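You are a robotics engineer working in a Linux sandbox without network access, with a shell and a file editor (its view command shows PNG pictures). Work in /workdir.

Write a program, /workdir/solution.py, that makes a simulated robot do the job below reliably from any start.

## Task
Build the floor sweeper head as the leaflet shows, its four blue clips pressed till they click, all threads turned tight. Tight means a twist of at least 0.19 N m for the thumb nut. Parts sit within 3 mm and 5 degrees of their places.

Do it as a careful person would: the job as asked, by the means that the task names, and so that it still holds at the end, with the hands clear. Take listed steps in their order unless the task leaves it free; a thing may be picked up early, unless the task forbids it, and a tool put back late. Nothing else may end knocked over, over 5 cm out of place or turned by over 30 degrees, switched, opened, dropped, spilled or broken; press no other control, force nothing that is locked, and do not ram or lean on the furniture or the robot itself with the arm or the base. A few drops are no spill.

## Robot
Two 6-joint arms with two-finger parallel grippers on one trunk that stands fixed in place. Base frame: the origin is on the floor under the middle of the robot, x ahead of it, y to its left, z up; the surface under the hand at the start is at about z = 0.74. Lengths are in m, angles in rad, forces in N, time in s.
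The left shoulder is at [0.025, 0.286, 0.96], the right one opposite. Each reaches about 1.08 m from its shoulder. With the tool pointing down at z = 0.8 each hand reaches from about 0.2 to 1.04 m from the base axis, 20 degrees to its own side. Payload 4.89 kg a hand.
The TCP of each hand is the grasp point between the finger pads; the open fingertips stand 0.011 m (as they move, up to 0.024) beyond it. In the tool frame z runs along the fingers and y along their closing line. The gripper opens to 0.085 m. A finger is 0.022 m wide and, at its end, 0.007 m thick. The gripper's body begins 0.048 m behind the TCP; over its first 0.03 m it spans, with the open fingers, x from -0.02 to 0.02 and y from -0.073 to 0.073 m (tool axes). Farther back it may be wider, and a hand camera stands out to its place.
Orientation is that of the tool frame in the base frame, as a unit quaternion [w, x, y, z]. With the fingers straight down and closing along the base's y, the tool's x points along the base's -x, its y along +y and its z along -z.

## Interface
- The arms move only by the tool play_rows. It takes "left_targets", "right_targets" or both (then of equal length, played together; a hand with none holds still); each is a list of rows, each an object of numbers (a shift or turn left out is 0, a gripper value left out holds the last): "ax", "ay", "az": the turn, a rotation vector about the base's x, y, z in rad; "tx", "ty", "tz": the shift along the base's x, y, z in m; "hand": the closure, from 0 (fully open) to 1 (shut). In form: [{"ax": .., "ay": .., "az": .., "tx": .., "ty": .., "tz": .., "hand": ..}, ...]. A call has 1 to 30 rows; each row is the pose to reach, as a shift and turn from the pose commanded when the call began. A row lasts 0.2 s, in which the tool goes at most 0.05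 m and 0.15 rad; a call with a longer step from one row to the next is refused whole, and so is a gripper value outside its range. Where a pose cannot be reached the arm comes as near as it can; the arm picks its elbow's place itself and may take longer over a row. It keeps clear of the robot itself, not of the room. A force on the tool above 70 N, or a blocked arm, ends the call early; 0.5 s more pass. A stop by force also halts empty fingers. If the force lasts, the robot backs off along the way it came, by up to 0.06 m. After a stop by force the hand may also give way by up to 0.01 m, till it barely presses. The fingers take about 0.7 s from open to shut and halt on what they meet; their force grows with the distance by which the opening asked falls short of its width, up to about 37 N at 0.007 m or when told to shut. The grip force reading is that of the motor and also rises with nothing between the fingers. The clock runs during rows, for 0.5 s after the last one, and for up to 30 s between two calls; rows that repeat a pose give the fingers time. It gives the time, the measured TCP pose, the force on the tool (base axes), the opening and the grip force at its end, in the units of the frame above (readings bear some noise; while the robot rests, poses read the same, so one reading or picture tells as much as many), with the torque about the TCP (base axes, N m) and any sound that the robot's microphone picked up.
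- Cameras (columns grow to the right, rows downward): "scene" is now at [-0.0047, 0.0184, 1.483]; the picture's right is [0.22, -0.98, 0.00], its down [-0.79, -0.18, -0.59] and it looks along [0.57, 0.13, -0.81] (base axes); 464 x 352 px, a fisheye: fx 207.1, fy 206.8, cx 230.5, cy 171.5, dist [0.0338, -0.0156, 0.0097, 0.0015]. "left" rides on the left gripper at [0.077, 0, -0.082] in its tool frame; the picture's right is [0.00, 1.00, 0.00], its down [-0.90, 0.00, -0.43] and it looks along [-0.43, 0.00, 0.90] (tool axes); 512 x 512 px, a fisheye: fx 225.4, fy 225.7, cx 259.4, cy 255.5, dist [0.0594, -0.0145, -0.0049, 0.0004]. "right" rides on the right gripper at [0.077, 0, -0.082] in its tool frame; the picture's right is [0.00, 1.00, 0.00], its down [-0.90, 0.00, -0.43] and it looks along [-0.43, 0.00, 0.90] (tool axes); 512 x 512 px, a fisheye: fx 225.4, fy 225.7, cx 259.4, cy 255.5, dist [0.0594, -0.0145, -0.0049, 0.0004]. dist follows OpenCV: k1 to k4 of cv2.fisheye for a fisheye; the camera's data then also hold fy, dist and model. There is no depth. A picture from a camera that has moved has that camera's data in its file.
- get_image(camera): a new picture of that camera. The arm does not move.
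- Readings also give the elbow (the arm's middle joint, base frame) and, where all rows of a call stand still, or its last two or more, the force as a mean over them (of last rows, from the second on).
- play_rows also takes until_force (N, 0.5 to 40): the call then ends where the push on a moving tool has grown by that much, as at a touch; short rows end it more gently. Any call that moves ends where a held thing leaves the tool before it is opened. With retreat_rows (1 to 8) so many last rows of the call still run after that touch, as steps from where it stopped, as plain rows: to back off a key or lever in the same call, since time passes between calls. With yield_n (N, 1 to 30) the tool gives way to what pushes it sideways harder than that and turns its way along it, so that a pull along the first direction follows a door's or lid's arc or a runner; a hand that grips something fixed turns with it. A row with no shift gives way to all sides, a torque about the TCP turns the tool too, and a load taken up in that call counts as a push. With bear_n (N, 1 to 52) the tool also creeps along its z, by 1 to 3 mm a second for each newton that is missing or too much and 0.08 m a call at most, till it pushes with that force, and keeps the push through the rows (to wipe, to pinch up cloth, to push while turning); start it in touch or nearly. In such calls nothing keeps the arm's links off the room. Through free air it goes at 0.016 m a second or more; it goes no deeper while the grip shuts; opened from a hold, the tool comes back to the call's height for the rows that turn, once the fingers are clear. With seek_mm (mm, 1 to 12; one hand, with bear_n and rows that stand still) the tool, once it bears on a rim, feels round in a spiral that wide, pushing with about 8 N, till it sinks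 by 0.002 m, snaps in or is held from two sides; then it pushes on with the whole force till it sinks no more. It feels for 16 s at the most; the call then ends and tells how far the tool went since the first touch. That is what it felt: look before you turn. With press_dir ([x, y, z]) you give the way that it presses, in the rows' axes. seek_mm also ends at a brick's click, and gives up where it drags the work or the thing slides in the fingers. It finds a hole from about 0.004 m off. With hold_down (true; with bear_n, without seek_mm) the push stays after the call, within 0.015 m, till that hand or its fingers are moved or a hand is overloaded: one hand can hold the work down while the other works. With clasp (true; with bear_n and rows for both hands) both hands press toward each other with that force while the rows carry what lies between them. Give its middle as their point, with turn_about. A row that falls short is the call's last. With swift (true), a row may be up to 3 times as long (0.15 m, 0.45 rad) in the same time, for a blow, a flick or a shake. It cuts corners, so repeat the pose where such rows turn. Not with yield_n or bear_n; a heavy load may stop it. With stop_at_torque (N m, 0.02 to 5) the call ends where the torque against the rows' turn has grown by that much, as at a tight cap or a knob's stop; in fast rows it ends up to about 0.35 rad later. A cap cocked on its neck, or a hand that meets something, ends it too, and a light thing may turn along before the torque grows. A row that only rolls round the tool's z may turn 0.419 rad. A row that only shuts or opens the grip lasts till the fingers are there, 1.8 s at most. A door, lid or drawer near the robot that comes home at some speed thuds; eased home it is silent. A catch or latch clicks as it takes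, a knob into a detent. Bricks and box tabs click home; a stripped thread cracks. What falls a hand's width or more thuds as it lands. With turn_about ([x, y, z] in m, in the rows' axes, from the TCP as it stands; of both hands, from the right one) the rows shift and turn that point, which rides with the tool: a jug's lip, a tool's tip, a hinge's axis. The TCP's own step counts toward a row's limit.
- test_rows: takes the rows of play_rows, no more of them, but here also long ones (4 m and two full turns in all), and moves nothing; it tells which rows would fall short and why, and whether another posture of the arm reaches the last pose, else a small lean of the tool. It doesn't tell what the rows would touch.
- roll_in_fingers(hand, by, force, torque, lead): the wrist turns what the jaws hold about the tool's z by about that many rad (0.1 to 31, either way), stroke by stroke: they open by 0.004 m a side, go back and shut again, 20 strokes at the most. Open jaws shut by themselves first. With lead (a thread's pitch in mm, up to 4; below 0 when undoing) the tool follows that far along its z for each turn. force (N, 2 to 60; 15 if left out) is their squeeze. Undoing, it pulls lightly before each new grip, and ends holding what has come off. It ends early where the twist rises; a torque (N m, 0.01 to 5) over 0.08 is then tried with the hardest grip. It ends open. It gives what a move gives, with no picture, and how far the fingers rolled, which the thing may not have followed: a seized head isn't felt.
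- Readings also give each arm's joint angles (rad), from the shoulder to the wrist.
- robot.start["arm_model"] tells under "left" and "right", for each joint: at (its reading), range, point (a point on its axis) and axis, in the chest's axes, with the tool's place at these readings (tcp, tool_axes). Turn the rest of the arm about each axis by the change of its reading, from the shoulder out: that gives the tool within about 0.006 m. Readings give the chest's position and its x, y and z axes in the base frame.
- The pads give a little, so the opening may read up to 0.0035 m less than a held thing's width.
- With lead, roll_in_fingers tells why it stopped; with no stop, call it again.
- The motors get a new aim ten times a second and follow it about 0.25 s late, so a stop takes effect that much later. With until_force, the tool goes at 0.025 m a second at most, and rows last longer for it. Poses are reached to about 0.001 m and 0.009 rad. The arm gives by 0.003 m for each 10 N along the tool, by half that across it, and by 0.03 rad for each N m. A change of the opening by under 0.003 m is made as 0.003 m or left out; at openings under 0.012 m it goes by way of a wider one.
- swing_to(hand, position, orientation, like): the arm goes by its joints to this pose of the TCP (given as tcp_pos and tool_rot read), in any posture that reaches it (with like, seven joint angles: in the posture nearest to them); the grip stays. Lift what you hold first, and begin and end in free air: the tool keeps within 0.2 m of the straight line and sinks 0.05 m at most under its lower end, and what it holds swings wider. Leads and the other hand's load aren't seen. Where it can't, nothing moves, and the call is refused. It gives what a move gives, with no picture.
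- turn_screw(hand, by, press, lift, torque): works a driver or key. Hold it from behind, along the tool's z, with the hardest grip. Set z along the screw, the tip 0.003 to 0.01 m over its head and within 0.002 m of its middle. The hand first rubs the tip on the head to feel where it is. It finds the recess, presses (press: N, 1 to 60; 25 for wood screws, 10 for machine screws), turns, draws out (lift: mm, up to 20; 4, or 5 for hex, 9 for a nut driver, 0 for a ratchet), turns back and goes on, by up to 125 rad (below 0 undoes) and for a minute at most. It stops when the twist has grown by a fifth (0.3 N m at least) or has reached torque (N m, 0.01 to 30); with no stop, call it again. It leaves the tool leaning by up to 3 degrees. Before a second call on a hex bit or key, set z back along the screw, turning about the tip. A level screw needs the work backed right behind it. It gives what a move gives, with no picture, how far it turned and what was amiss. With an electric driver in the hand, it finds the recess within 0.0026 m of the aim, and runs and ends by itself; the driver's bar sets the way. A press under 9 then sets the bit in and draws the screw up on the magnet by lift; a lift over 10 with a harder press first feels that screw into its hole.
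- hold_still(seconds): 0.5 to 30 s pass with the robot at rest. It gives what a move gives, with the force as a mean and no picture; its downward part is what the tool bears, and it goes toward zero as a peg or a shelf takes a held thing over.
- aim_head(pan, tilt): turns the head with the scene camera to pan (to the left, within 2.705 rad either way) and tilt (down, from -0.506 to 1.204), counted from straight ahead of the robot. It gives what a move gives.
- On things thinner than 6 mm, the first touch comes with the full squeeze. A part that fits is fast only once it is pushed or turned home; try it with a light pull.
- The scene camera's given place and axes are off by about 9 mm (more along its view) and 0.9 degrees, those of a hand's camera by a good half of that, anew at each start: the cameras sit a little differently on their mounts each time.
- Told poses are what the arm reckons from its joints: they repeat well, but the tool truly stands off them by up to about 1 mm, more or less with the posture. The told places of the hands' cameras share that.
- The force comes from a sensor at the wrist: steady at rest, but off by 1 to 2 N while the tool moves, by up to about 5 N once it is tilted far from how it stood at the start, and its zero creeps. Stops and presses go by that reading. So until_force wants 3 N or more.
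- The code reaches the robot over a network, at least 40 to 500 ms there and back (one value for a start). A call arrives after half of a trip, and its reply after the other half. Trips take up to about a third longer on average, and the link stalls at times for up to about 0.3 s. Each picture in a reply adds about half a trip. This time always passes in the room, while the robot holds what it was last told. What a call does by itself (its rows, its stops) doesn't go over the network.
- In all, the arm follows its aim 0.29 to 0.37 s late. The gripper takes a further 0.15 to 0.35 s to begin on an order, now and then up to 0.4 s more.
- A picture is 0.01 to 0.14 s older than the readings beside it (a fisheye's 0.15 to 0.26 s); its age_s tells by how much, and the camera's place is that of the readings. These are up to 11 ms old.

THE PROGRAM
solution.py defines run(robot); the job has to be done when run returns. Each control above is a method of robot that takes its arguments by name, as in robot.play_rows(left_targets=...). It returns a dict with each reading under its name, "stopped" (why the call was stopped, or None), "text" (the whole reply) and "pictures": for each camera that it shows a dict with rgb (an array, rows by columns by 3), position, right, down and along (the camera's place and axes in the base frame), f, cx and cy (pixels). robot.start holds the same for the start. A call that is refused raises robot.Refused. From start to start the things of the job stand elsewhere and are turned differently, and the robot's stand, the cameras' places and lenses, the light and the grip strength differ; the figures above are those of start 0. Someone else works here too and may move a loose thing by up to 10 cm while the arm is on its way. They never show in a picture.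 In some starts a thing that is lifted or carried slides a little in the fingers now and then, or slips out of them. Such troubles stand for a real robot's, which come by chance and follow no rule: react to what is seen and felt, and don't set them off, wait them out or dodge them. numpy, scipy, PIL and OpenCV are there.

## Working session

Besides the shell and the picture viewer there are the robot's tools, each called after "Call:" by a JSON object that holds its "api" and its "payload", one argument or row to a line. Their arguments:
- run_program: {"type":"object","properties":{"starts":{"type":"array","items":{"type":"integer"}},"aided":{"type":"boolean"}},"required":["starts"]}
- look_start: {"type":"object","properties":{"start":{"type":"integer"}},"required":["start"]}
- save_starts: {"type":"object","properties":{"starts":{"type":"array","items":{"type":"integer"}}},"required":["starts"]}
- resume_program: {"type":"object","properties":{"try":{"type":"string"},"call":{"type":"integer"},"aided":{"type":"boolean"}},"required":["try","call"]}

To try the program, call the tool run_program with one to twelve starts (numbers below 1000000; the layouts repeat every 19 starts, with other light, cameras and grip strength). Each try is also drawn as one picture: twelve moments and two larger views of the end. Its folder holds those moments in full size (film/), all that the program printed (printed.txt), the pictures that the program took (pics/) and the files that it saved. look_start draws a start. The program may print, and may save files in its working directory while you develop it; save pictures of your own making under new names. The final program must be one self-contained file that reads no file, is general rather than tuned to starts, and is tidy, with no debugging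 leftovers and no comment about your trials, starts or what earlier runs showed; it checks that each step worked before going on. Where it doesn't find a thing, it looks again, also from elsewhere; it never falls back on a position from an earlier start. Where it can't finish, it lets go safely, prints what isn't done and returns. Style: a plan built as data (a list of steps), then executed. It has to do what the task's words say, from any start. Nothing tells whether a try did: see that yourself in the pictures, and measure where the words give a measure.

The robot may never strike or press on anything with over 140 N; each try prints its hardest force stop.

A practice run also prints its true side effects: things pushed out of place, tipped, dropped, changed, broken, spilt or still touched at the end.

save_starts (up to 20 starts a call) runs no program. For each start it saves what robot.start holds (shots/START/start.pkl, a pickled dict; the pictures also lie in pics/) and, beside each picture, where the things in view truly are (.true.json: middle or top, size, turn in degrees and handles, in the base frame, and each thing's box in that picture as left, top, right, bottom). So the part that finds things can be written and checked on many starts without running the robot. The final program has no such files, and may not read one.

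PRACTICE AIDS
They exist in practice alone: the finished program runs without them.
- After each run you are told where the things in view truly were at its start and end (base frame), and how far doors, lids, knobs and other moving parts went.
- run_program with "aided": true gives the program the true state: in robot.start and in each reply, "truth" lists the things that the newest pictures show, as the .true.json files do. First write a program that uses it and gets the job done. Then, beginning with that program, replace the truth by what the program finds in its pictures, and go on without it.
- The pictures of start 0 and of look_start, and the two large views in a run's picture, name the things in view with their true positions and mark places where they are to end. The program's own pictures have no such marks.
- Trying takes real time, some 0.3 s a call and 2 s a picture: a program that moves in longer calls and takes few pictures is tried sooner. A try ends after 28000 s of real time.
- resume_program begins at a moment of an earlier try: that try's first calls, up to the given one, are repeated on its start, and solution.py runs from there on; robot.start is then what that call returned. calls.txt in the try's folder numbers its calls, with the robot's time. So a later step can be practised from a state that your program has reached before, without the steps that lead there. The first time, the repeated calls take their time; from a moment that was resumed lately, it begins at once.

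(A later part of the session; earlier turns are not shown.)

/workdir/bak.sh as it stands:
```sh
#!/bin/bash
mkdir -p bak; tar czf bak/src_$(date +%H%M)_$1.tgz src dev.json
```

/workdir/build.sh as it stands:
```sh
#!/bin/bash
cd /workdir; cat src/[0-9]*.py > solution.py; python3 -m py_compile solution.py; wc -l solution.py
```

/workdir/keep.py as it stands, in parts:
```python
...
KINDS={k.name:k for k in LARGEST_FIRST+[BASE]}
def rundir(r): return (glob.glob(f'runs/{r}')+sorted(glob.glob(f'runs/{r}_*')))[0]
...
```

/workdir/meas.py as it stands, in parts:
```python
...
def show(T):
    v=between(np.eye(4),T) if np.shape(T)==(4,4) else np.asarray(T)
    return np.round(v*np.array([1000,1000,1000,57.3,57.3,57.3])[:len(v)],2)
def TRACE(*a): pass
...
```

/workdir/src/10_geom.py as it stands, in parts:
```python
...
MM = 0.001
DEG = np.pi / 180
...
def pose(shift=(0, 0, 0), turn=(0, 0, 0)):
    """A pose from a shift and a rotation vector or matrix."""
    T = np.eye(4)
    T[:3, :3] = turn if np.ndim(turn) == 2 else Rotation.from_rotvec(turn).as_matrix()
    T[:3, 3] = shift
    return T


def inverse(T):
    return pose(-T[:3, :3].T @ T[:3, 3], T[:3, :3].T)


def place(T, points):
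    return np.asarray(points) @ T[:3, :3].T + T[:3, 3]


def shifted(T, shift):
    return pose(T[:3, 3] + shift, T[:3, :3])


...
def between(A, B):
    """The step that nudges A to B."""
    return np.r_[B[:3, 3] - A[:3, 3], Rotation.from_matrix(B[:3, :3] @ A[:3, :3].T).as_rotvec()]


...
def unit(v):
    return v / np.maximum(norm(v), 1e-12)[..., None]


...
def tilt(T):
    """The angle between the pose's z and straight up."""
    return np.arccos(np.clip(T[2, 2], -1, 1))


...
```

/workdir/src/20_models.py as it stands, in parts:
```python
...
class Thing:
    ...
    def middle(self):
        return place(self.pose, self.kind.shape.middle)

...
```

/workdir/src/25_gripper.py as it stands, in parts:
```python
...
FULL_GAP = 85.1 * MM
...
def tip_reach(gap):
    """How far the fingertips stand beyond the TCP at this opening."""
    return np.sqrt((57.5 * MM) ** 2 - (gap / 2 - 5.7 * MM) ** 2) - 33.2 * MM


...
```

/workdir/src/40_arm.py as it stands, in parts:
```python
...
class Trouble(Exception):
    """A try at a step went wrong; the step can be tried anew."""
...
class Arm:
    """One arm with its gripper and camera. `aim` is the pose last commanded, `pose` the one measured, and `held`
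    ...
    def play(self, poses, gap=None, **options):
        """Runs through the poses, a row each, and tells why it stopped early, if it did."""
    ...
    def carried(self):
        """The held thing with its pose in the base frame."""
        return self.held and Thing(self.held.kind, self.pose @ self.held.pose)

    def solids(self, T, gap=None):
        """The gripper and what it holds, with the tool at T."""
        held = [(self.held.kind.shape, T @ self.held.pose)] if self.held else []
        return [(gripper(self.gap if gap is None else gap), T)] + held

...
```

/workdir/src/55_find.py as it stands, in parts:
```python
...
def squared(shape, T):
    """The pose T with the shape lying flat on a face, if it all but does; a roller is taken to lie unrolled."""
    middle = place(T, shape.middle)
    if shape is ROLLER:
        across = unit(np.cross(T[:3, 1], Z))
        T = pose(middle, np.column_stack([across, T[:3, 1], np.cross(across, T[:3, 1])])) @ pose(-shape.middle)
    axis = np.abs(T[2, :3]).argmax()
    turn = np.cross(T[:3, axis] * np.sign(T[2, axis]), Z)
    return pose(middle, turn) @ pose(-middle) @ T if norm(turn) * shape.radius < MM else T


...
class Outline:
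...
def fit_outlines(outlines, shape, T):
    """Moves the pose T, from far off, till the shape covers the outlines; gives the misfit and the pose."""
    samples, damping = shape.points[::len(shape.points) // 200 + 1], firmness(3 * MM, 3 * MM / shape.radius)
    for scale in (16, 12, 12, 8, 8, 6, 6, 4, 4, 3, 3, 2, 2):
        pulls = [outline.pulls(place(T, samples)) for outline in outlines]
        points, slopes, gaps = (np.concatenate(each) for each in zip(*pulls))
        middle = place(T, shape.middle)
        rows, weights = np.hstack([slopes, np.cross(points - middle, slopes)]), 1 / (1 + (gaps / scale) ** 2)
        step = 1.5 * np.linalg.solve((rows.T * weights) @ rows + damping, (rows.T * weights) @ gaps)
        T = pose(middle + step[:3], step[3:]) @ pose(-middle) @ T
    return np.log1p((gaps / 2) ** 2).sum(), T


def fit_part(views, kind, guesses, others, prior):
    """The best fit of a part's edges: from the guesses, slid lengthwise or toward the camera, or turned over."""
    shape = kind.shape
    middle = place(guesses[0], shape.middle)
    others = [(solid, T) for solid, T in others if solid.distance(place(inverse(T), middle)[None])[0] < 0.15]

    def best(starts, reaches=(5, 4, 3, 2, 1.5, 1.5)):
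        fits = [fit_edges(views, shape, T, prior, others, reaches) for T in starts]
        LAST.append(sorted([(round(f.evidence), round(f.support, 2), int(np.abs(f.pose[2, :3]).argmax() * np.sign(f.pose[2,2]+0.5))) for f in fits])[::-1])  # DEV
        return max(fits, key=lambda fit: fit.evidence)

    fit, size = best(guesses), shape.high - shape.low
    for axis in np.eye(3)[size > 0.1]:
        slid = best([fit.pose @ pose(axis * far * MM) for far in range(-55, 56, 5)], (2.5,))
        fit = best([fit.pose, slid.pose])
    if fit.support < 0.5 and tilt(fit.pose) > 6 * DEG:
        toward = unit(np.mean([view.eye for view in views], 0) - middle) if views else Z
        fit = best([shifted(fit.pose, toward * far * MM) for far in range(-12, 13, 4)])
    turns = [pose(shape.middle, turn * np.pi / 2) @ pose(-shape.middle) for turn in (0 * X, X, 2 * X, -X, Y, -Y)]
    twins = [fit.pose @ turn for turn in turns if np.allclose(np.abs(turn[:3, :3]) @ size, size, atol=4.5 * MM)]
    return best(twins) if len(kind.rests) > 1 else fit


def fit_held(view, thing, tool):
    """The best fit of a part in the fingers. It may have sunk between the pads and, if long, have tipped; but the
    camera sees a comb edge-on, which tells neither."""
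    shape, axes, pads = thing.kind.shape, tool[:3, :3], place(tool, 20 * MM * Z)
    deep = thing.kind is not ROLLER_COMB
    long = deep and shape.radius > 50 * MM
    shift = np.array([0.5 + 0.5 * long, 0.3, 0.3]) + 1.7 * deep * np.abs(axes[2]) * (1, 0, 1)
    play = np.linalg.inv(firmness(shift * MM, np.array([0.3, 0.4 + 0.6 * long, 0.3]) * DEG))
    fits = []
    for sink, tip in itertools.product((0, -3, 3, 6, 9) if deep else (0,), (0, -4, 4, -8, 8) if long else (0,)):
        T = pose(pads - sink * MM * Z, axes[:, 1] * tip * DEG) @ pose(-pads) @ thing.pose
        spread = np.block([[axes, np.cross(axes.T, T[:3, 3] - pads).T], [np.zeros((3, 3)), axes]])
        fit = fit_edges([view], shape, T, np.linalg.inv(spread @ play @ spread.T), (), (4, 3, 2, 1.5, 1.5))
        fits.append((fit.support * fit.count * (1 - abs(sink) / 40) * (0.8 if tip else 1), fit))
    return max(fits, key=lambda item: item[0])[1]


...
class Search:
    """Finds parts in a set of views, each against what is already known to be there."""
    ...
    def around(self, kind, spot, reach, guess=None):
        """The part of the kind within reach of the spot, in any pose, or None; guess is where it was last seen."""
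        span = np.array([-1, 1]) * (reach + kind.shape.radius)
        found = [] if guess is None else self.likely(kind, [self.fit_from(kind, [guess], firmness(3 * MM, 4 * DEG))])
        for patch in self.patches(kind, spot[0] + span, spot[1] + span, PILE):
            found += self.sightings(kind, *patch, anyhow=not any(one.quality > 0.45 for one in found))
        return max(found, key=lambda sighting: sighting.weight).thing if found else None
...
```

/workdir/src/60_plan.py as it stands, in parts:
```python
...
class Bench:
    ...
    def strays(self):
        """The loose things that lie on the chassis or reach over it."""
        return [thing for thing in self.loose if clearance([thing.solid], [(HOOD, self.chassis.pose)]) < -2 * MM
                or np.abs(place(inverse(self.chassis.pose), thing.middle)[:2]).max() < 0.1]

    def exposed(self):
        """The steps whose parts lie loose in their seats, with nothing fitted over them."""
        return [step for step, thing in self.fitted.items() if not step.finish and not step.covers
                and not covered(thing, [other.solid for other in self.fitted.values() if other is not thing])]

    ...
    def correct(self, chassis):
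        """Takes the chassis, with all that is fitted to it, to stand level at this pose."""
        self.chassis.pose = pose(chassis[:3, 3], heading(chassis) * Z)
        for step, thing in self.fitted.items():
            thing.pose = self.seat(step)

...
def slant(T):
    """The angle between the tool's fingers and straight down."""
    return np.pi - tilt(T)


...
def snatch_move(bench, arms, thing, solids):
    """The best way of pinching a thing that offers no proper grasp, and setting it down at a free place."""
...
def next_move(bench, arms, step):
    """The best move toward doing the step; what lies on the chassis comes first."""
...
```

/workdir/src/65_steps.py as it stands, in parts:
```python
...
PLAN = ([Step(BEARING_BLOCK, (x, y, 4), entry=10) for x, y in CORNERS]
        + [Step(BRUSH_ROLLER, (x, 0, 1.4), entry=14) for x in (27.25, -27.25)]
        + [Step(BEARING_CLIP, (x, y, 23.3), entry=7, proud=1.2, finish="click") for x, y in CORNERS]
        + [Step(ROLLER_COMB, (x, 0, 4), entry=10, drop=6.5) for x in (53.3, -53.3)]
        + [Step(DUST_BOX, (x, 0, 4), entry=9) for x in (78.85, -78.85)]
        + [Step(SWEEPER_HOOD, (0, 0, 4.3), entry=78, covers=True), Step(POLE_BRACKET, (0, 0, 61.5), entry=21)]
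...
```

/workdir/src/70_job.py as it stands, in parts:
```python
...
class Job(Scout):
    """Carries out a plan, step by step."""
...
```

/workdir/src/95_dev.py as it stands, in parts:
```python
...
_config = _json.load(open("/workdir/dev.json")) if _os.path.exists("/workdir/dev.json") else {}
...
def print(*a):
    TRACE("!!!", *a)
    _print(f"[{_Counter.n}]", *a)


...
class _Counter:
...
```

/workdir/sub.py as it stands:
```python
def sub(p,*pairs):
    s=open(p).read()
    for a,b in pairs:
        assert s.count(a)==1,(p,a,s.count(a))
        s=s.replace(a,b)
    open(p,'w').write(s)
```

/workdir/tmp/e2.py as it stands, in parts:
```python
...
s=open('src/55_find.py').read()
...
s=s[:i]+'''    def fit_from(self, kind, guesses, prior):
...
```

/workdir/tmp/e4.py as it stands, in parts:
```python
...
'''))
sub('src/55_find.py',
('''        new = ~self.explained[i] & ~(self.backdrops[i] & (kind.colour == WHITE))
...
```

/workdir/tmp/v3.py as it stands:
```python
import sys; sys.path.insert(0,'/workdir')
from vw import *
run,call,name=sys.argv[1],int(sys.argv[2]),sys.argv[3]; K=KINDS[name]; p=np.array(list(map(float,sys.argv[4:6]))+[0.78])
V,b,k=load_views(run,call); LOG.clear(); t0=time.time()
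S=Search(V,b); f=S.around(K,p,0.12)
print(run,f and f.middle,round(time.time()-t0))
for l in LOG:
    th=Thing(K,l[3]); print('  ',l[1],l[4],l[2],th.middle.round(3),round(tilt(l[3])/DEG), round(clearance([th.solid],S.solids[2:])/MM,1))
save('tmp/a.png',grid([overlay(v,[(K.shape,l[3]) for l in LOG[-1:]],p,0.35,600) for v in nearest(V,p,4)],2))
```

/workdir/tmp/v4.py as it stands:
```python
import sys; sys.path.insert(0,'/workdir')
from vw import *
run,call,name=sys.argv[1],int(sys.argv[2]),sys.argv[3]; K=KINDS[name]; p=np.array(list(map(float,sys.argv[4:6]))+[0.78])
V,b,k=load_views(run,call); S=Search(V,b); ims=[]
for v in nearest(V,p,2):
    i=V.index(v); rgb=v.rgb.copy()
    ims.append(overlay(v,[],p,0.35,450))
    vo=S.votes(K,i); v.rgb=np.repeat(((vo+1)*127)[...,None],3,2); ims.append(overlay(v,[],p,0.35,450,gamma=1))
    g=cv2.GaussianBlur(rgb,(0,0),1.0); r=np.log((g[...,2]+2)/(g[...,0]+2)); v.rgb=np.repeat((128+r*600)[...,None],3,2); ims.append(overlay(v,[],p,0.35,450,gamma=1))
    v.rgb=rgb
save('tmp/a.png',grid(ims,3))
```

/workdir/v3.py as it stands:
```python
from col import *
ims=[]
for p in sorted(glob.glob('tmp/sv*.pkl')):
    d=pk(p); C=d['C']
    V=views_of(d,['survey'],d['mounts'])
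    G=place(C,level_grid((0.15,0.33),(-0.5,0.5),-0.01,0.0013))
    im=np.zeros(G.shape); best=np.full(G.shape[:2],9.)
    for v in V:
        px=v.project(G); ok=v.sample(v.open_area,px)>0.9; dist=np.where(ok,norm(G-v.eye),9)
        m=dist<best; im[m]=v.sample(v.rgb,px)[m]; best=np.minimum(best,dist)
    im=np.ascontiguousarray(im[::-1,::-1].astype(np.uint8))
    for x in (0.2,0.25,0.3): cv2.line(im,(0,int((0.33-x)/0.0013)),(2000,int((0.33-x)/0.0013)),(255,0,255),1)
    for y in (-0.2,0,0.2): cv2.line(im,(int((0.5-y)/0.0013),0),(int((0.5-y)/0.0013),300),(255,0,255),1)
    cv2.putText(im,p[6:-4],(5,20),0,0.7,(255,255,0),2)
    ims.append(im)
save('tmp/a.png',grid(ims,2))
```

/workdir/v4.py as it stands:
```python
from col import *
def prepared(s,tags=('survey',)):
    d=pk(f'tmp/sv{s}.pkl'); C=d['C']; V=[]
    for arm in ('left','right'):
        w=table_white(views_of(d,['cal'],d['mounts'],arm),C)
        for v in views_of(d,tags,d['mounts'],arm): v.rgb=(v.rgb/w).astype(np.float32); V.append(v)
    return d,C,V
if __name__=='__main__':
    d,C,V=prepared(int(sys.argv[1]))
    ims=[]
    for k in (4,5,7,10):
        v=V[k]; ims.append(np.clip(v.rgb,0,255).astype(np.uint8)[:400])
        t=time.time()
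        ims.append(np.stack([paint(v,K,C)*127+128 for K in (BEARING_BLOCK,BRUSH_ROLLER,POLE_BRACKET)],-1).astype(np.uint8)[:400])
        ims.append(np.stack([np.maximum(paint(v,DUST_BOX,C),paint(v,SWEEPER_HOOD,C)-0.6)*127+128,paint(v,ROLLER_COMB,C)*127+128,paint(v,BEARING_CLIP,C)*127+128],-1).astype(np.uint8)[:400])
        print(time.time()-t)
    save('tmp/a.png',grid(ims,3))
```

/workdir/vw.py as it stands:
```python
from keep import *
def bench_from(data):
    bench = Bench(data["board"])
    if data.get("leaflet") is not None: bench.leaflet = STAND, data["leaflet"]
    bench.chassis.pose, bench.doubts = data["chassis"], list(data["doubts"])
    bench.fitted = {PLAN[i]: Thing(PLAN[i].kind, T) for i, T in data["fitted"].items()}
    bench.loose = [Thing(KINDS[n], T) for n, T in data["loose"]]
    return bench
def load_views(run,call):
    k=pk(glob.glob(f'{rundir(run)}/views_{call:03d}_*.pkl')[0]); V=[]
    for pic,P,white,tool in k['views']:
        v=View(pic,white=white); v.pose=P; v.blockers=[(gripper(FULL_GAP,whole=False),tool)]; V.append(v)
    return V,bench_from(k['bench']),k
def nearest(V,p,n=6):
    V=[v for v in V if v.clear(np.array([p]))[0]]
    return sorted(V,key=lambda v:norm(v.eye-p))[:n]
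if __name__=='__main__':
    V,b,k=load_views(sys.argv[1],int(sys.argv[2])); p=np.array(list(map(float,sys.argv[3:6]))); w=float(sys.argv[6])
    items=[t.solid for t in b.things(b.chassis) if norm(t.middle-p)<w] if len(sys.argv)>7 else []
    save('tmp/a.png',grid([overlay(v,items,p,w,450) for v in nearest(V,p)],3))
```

View /workdir/tmp/a.png

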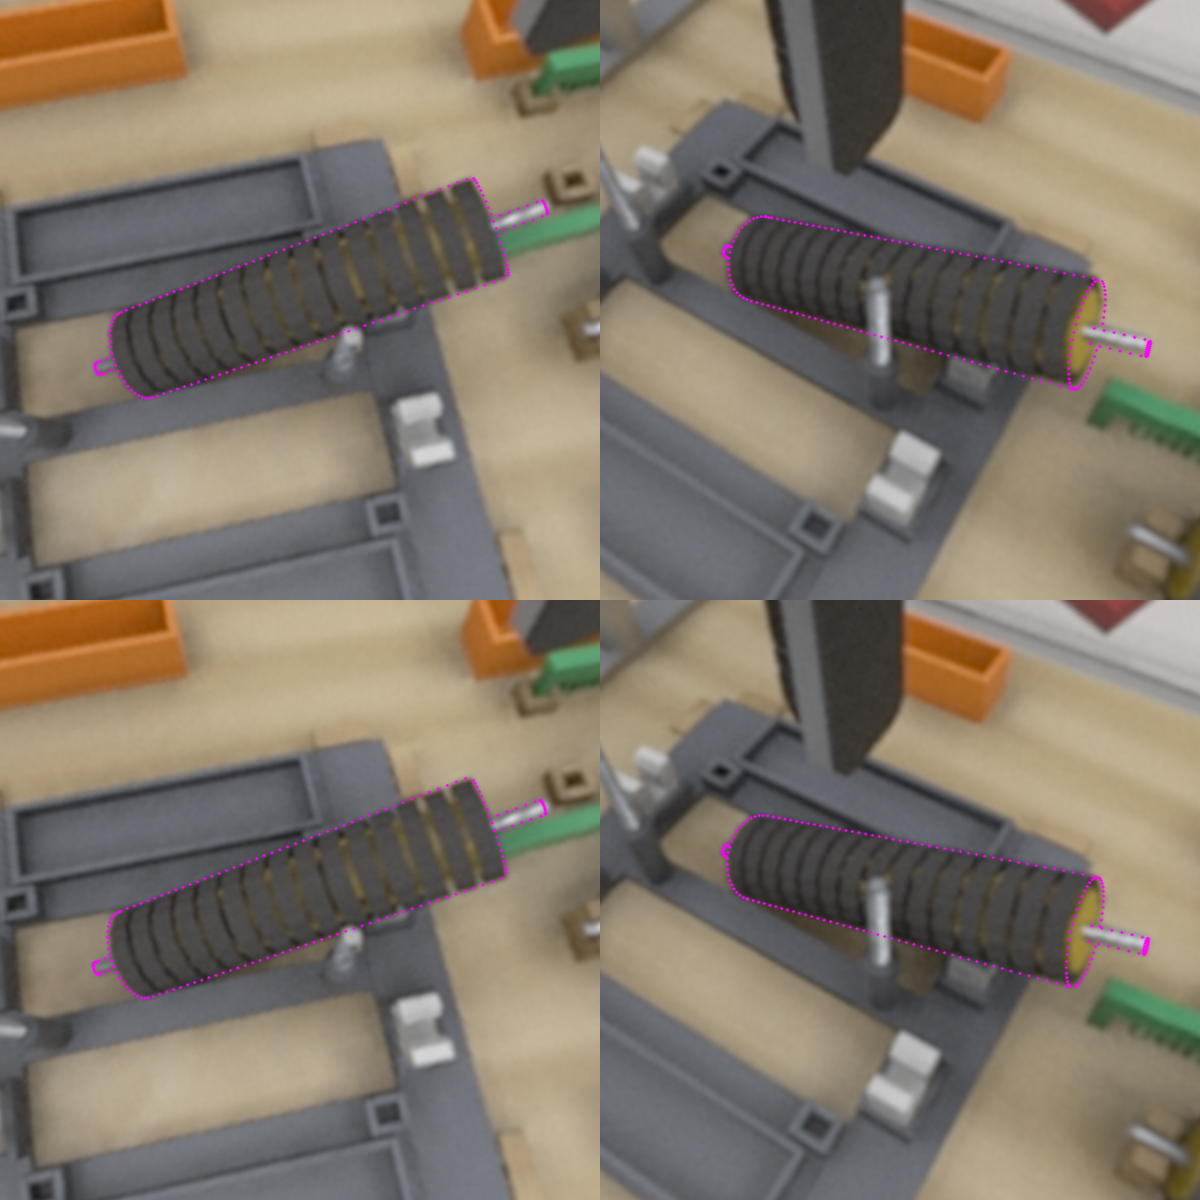

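```bash
cd /workdir && python3 - <<'EOF'
from sub import sub
sub('src/55_find.py',
('''slid lengthwise or toward the camera, or turned over."""''','''slid lengthwise, shaken if it lies aslant, or turned over."""'''),
('''    if fit.support < 0.5 and tilt(fit.pose) > 6 * DEG:
        toward = unit(np.mean([view.eye for view in views], 0) - middle) if views else Z
        fit = best([shifted(fit.pose, toward * far * MM) for far in range(-12, 13, 4)])
''','''    for shakes in np.random.default_rng(0).normal(size=(3, 16, 6)) * np.repeat((1, 1 / shape.radius), 3) * 4 * MM:
        if 0.22 < fit.support < 0.5 and np.abs(fit.pose[2, :3]).max() < np.cos(6 * DEG):
            fit = best([fit.pose] + [fit.pose @ about(shape.middle, shake[:3], shake[3:]) for shake in shakes])
'''),
('''pose(shape.middle, turn * np.pi / 2) @ pose(-shape.middle) for turn''','''about(shape.middle, turn=turn * np.pi / 2) for turn'''),
('''        T = pose(middle + step[:3], step[3:]) @ pose(-middle) @ T
''','''        T = about(middle, step[:3], step[3:]) @ T
'''),
('''    return pose(middle, turn) @ pose(-middle) @ T if''','''    return about(middle, turn=turn) @ T if'''),
('''pose(pads - sink * MM * Z, axes[:, 1] * tip * DEG) @ pose(-pads) @ thing.pose''','''about(pads, -sink * MM * Z, axes[:, 1] * tip * DEG) @ thing.pose'''))
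sub('src/10_geom.py',
('''def inverse(T):''','''def about(point, shift=(0, 0, 0), turn=(0, 0, 0)):
    """The motion that turns about a point and shifts it."""
    return pose(point + shift, turn) @ pose(-point)


def inverse(T):'''))
EOF
./py tmp/v3.py 014_start48 159 "brush roller" 0.707 0.048; cat > tmp/v9.py <<'EOF'
import sys; sys.path.insert(0,'/workdir')
from vw import *
class Rb: pass
def arms_of(run):
    st=pk(sorted(glob.glob(rundir(run)+'/state_*.pkl'))[0]); r=Rb(); r.start=st['start']; rd=dict(st['readings'])
    A=[Arm(r,rd,n) for n in ('left','right')]; A[0].partner,A[1].partner=A[1],A[0]; return A
def describe(m):
    if not m: return None
    T=m.thing.pose@m.grasp.tool
    return f"{m.arm.name} {m.thing.kind.name} cost {m.cost:.1f} width {m.grasp.width*1000:.1f} gcost {m.grasp.cost:.1f} at {show(place(m.grasp.tool,[0,0,tip_reach(m.grasp.width)]))} slant {slant(T)/DEG:.0f} aside {m.place is not None} snatch {bool(m.grasp.sway)} hand {bool(m.second)}"
if __name__=='__main__':
  ims=[]
  for run,call,name,p in (('014_start50',161,'brush roller',(0.589,-0.074)),('014_start51',149,'brush roller',(0.535,-0.107)),('014_start48',538,'roller comb',(0.756,0.086)),('014_start48',159,'brush roller',(0.707,0.048)),('014_start52',504,'hood',(0.749,0.18))):
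    V,b,k=load_views(run,call); K=KINDS[name]; b.correct(b.chassis.pose)
    f=Search(V,b).around(K,np.r_[p,0.75],0.12); b.loose.append(f); t0=time.time()
    step=next(s for s in PLAN if s not in b.fitted and s.kind is K); A=arms_of(run)
    m=next_move(b,A,step); print(run,name,f.middle.round(3),'strays',len(b.strays()),'exposed',[s.kind.name[-5:] for s in b.exposed()],describe(m),round(time.time()-t0,1))
    t0=time.time(); print('     snatch:',describe(snatch_move(b,A,f,b.solids(f))),round(time.time()-t0,1))
EOF
./py tmp/v9.py
```

```text
014_start48 [0.707593   0.04865147 0.78571838] 5
   0.63 0.25 [(17, 0.25, 2), (17, 0.25, 2)] [0.714 0.049 0.767] 0 -16.7
   0.85 0.54 [(126, 0.54, 2), (120, 0.52, 2), (120, 0.52, 2)] [0.708 0.049 0.786] 18 -2.3
014_start50 brush roller [ 0.589 -0.075  0.766] strays 0 exposed ['block', 'block', 'block', 'block'] right brush roller cost 6.7 width 5.0 gcost 0.7 at [  0. -82.  11.] slant 1 aside True snatch False hand False 9.3
     snatch: right brush roller cost 21.8 width 5.0 gcost 3.7 at [  0.   -83.2    7.02] slant 0 aside True snatch True hand False 2.8
014_start51 brush roller [ 0.535 -0.108  0.766] strays 0 exposed ['block', 'block', 'block', 'block'] right brush roller cost 7.2 width 35.0 gcost 0.6 at [ 0. 54. 11.] slant 2 aside True snatch False hand False 10.6
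     snatch: right brush roller cost 21.2 width 35.0 gcost 3.1 at [  0.   -69.36  14.95] slant 0 aside True snatch True hand False 1.9
014_start48 roller comb [0.756 0.086 0.764] strays 1 exposed [] left roller comb cost 25.2 width 13.3 gcost 5.4 at [ 4.31 25.52 25.15] slant 25 aside True snatch True hand False 5.0
     snatch: left roller comb cost 25.2 width 13.3 gcost 5.4 at [ 4.31 25.52 25.15] slant 25 aside True snatch True hand False 2.9
014_start48 brush roller [0.708 0.049 0.786] strays 1 exposed ['block', 'block', 'block', 'block'] right brush roller cost 1.1 width 35.0 gcost 0.2 at [ 0. 16. 11.] slant 18 aside False snatch False hand False 0.3
     snatch: right brush roller cost 20.0 width 35.0 gcost 1.7 at [ 0.   22.12 19.22] slant 0 aside True snatch True hand False 2.8
014_start52 hood [0.749 0.179 0.806] strays 1 exposed [' comb', ' comb', 't box', 't box'] left hood cost 0.9 width 32.0 gcost 0.0 at [ 0.  0. 45.] slant 11 aside False snatch False hand False 0.2
     snatch: left hood cost 33.7 width 38.2 gcost 15.6 at [-81.81  93.97  42.23] slant 25 aside True snatch True hand False 0.5
```

```bash
cd /workdir && ./build.sh && ./bak.sh recov1 && cat > tmp/drop.py <<'EOF'
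if _config.get("noscrew", True):
    Job.screw = lambda *a: None
_rng = np.random.default_rng(int(abs(_Counter.seed) * 1e6) % 100000 + _config.get("salt", 0))
_todo = {s: list(_rng.uniform(0.25, 1.0, _rng.binomial(_config.get("most", 2), _config.get("odds", {}).get(s.kind.name, 0.0)))) for s in PLAN}
TRACE("drops", [(PLAN.index(s), np.round(f, 2).tolist()) for s, f in _todo.items() if f])
_seat, _follow = Job.seat, Arm.follow
def _dropping_seat(job, arm, step, yaw):
    arm.drop_at = _todo[step].pop() if _todo[step] else None
    return _seat(job, arm, step, yaw)
def _dropping_follow(arm, poses, gap=None):
    f = getattr(arm, "drop_at", None)
    if f is None or not arm.held:
        return _follow(arm, poses, gap)
    arm.drop_at = None
    k = max(1, int(len(poses) * f) - 2)
    first = max(0, k - 15)
    first and arm.play(poses[:first])
    batch = (poses + poses[-1:] * 4)[first:k + 4]
    rows = [dict(zip(("tx", "ty", "tz", "ax", "ay", "az"), between(arm.aim, T).tolist())) for T in batch]
    rows[k - first]["hand"] = float(np.clip(1 - (arm.gap + 14 * MM) / FULL_GAP, 0, 1))
    stopped = arm.call("play_rows", **{f"{arm.name}_targets": rows})["stopped"]
    arm.aim = arm.pose if stopped else batch[-1]
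    TRACE("DROP", arm.held.kind.name, "hand ends at", show(inverse(_jobs[0].bench.board) @ arm.carried.pose))
    raise Trouble("dropped on purpose")
_jobs = []
_init = Job.__init__
def _new(job, robot):
    _init(job, robot); _jobs.append(job)
Job.__init__, Job.seat, Arm.follow = _new, _dropping_seat, _dropping_follow
EOF
(./py t_find.py 0 1 3 4 8 > tmp/f1.txt 2>&1 & ./py t_find.py 9 11 13 14 17 > tmp/f2.txt 2>&1; wait); cat tmp/f1.txt tmp/f2.txt | cut -c1-200
```

```text
2095 solution.py
/workdir/t_find.py:9: RuntimeWarning: invalid value encountered in arccos
  tilt=np.degrees(np.arccos(th.pose[2,2])); log=[l for l in LOG if l[3] is th.pose][0]
leaflet 0.54
0 52.6 [2.8, 2.9, 4.2, 2.4, 17.2, 5.3, 4.3, 11.2] rejected [('oller', 0.82, 0.56), ('acket', 0.39, 0.22), ('b nut', 0.55, 0.37), ('b nut', 0.29, 0.29), ('b nut', 0.34, 0.26), ('b nut', 0.44, 0.29), ('
Traceback (most recent call last):
  File "/workdir/t_find.py", line 26, in <module>
    compare(things,truths(d))
    ~~~~~~~^^^^^^^^^^^^^^^^^^
  File "/workdir/t_find.py", line 16, in compare
    if bad or VERB or log[1]*log[4]<0.3 or (margin and margin[0][0]>0.8*log[2][0][0]): print('  !!' if bad else '    ',th.kind.name,e.round(1),'yaw',round(dy,1),'tilt',round(tilt),t['tilt'],log[1],log
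                                                                                                                                                                        ~~~~~^^^^^^
ValueError: cannot convert float NaN to integer
/workdir/t_find.py:9: RuntimeWarning: invalid value encountered in arccos
  tilt=np.degrees(np.arccos(th.pose[2,2])); log=[l for l in LOG if l[3] is th.pose][0]
leaflet 0.57
9 44.1 [2.6, 2.8, 4.2, 2.6, 8.5, 4.2, 4.8, 11.0] rejected [('oller', 0.9, 0.57), ('b nut', 0.37, 0.31), ('b nut', 0.46, 0.33), ('b nut', 0.33, 0.34), ('b nut', 0.43, 0.37), ('b nut', 0.29, 0.18), ('bl
leaflet 0.52
11 41.9 [2.4, 2.8, 3.5, 2.9, 10.6, 4.4, 3.7, 8.8] rejected [('oller', 0.89, 0.41), ('b nut', 0.51, 0.36), ('b nut', 0.35, 0.27), ('b nut', 0.33, 0.32), ('b nut', 0.51, 0.34), ('block', 0.11, 0.18), ('
leaflet 0.54
13 40.3 [2.5, 2.6, 6.2, 2.8, 7.0, 4.3, 3.6, 8.8] rejected [('oller', 0.89, 0.54), ('t box', 0.75, 0.51), ('b nut', 0.33, 0.3), ('b nut', 0.39, 0.26), ('b nut', 0.46, 0.32), ('b nut', 0.47, 0.35), ('bl
    nut not in truth 1.06 0.75
leaflet 0.56
14 44.1 [2.2, 2.6, 3.7, 2.7, 9.0, 4.4, 3.3, 14.1] rejected [('oller', 0.88, 0.62), ('acket', 0.71, 0.58), ('b nut', 0.34, 0.44), ('b nut', 0.49, 0.25), ('b nut', 0.49, 0.26), ('block', 0.19, 0.12), ('
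  !! brush roller [ 1.   2.2 -0.8] yaw -0.0 tilt 0 11 0.87 0.68 [(275, 0.68, 2), (275, 0.68, 2)]
  !! brush roller [ 1.1  2.2 -0.6] yaw 0.0 tilt 0 11 0.88 0.62 [(276, 0.62, 2), (274, 0.62, 2)]
    nut not in truth 0.81 0.72
leaflet 0.56
17 47.5 [2.3, 2.5, 4.2, 2.8, 11.8, 4.2, 3.9, 12.9] rejected [('oller', 0.87, 0.52), (' comb', 1.1, 0.5), ('acket', 0.69, 0.72), ('b nut', 0.39, 0.24), ('b nut', 0.54, 0.3), ('b nut', 0.47, 0.33), ('b 
  !! brush roller [ 0.1  0.1 -2.7] yaw 0.3 tilt 0 11 0.89 0.53 [(186, 0.53, 2), (185, 0.53, 2)]
```

```bash
cd /workdir && sed -i 's/np.arccos(th.pose\[2,2\])/np.arccos(np.clip(th.pose[2,2],-1,1))/' t_find.py && (./py t_find.py 0 1 3 > tmp/f1.txt 2>&1 & ./py t_find.py 4 8 > tmp/f2.txt 2>&1; wait); cat tmp/f1.txt tmp/f2.txt | cut -c1-130; echo '{"patch": "/workdir/tmp/drop.py", "odds": {"brush roller": 0.8, "roller comb": 0.8, "bearing clip": 0.25}, "stop": 12}' > dev.json; ./build.sh
```

```text
leaflet 0.54
0 51.7 [2.8, 2.9, 4.4, 2.3, 18.0, 4.9, 3.8, 10.2] rejected [('oller', 0.82, 0.56), ('acket', 0.39, 0.22), ('b nut', 0.55, 0.37), (
  !! brush roller [ 1.1  0.5 -2.3] yaw -0.2 tilt 0 11 0.84 0.59 [(227, 0.59, 2), (226, 0.59, 2)]
leaflet 0.55
1 40.4 [2.4, 2.6, 4.0, 2.6, 7.5, 4.7, 4.3, 10.3] rejected [('oller', 0.84, 0.64), ('b nut', 0.52, 0.33), ('b nut', 0.52, 0.26), ('
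    nut not in truth 1.09 0.76
leaflet 0.54
3 44.8 [2.2, 2.5, 3.4, 2.7, 13.8, 4.4, 3.8, 9.8] rejected [('oller', 0.89, 0.58), (' comb', 1.11, 0.51), ('acket', 0.76, 0.65), ('
leaflet 0.54
4 44.5 [2.6, 2.8, 4.2, 2.7, 12.4, 5.0, 4.5, 7.4] rejected [('oller', 0.91, 0.59), ('acket', 0.32, 0.22), ('b nut', 0.35, 0.26), ('
  !! brush roller [ 0.6  1.1 -2.2] yaw 0.0 tilt 0 11 0.91 0.61 [(220, 0.61, 2), (218, 0.61, 2)]
leaflet 0.52
8 37.4 [2.2, 2.5, 4.3, 2.8, 7.6, 5.0, 3.9, 6.6] rejected [('oller', 0.82, 0.58), (' comb', 1.02, 0.56), ('b nut', 0.34, 0.33), ('b
2095 solution.py
```

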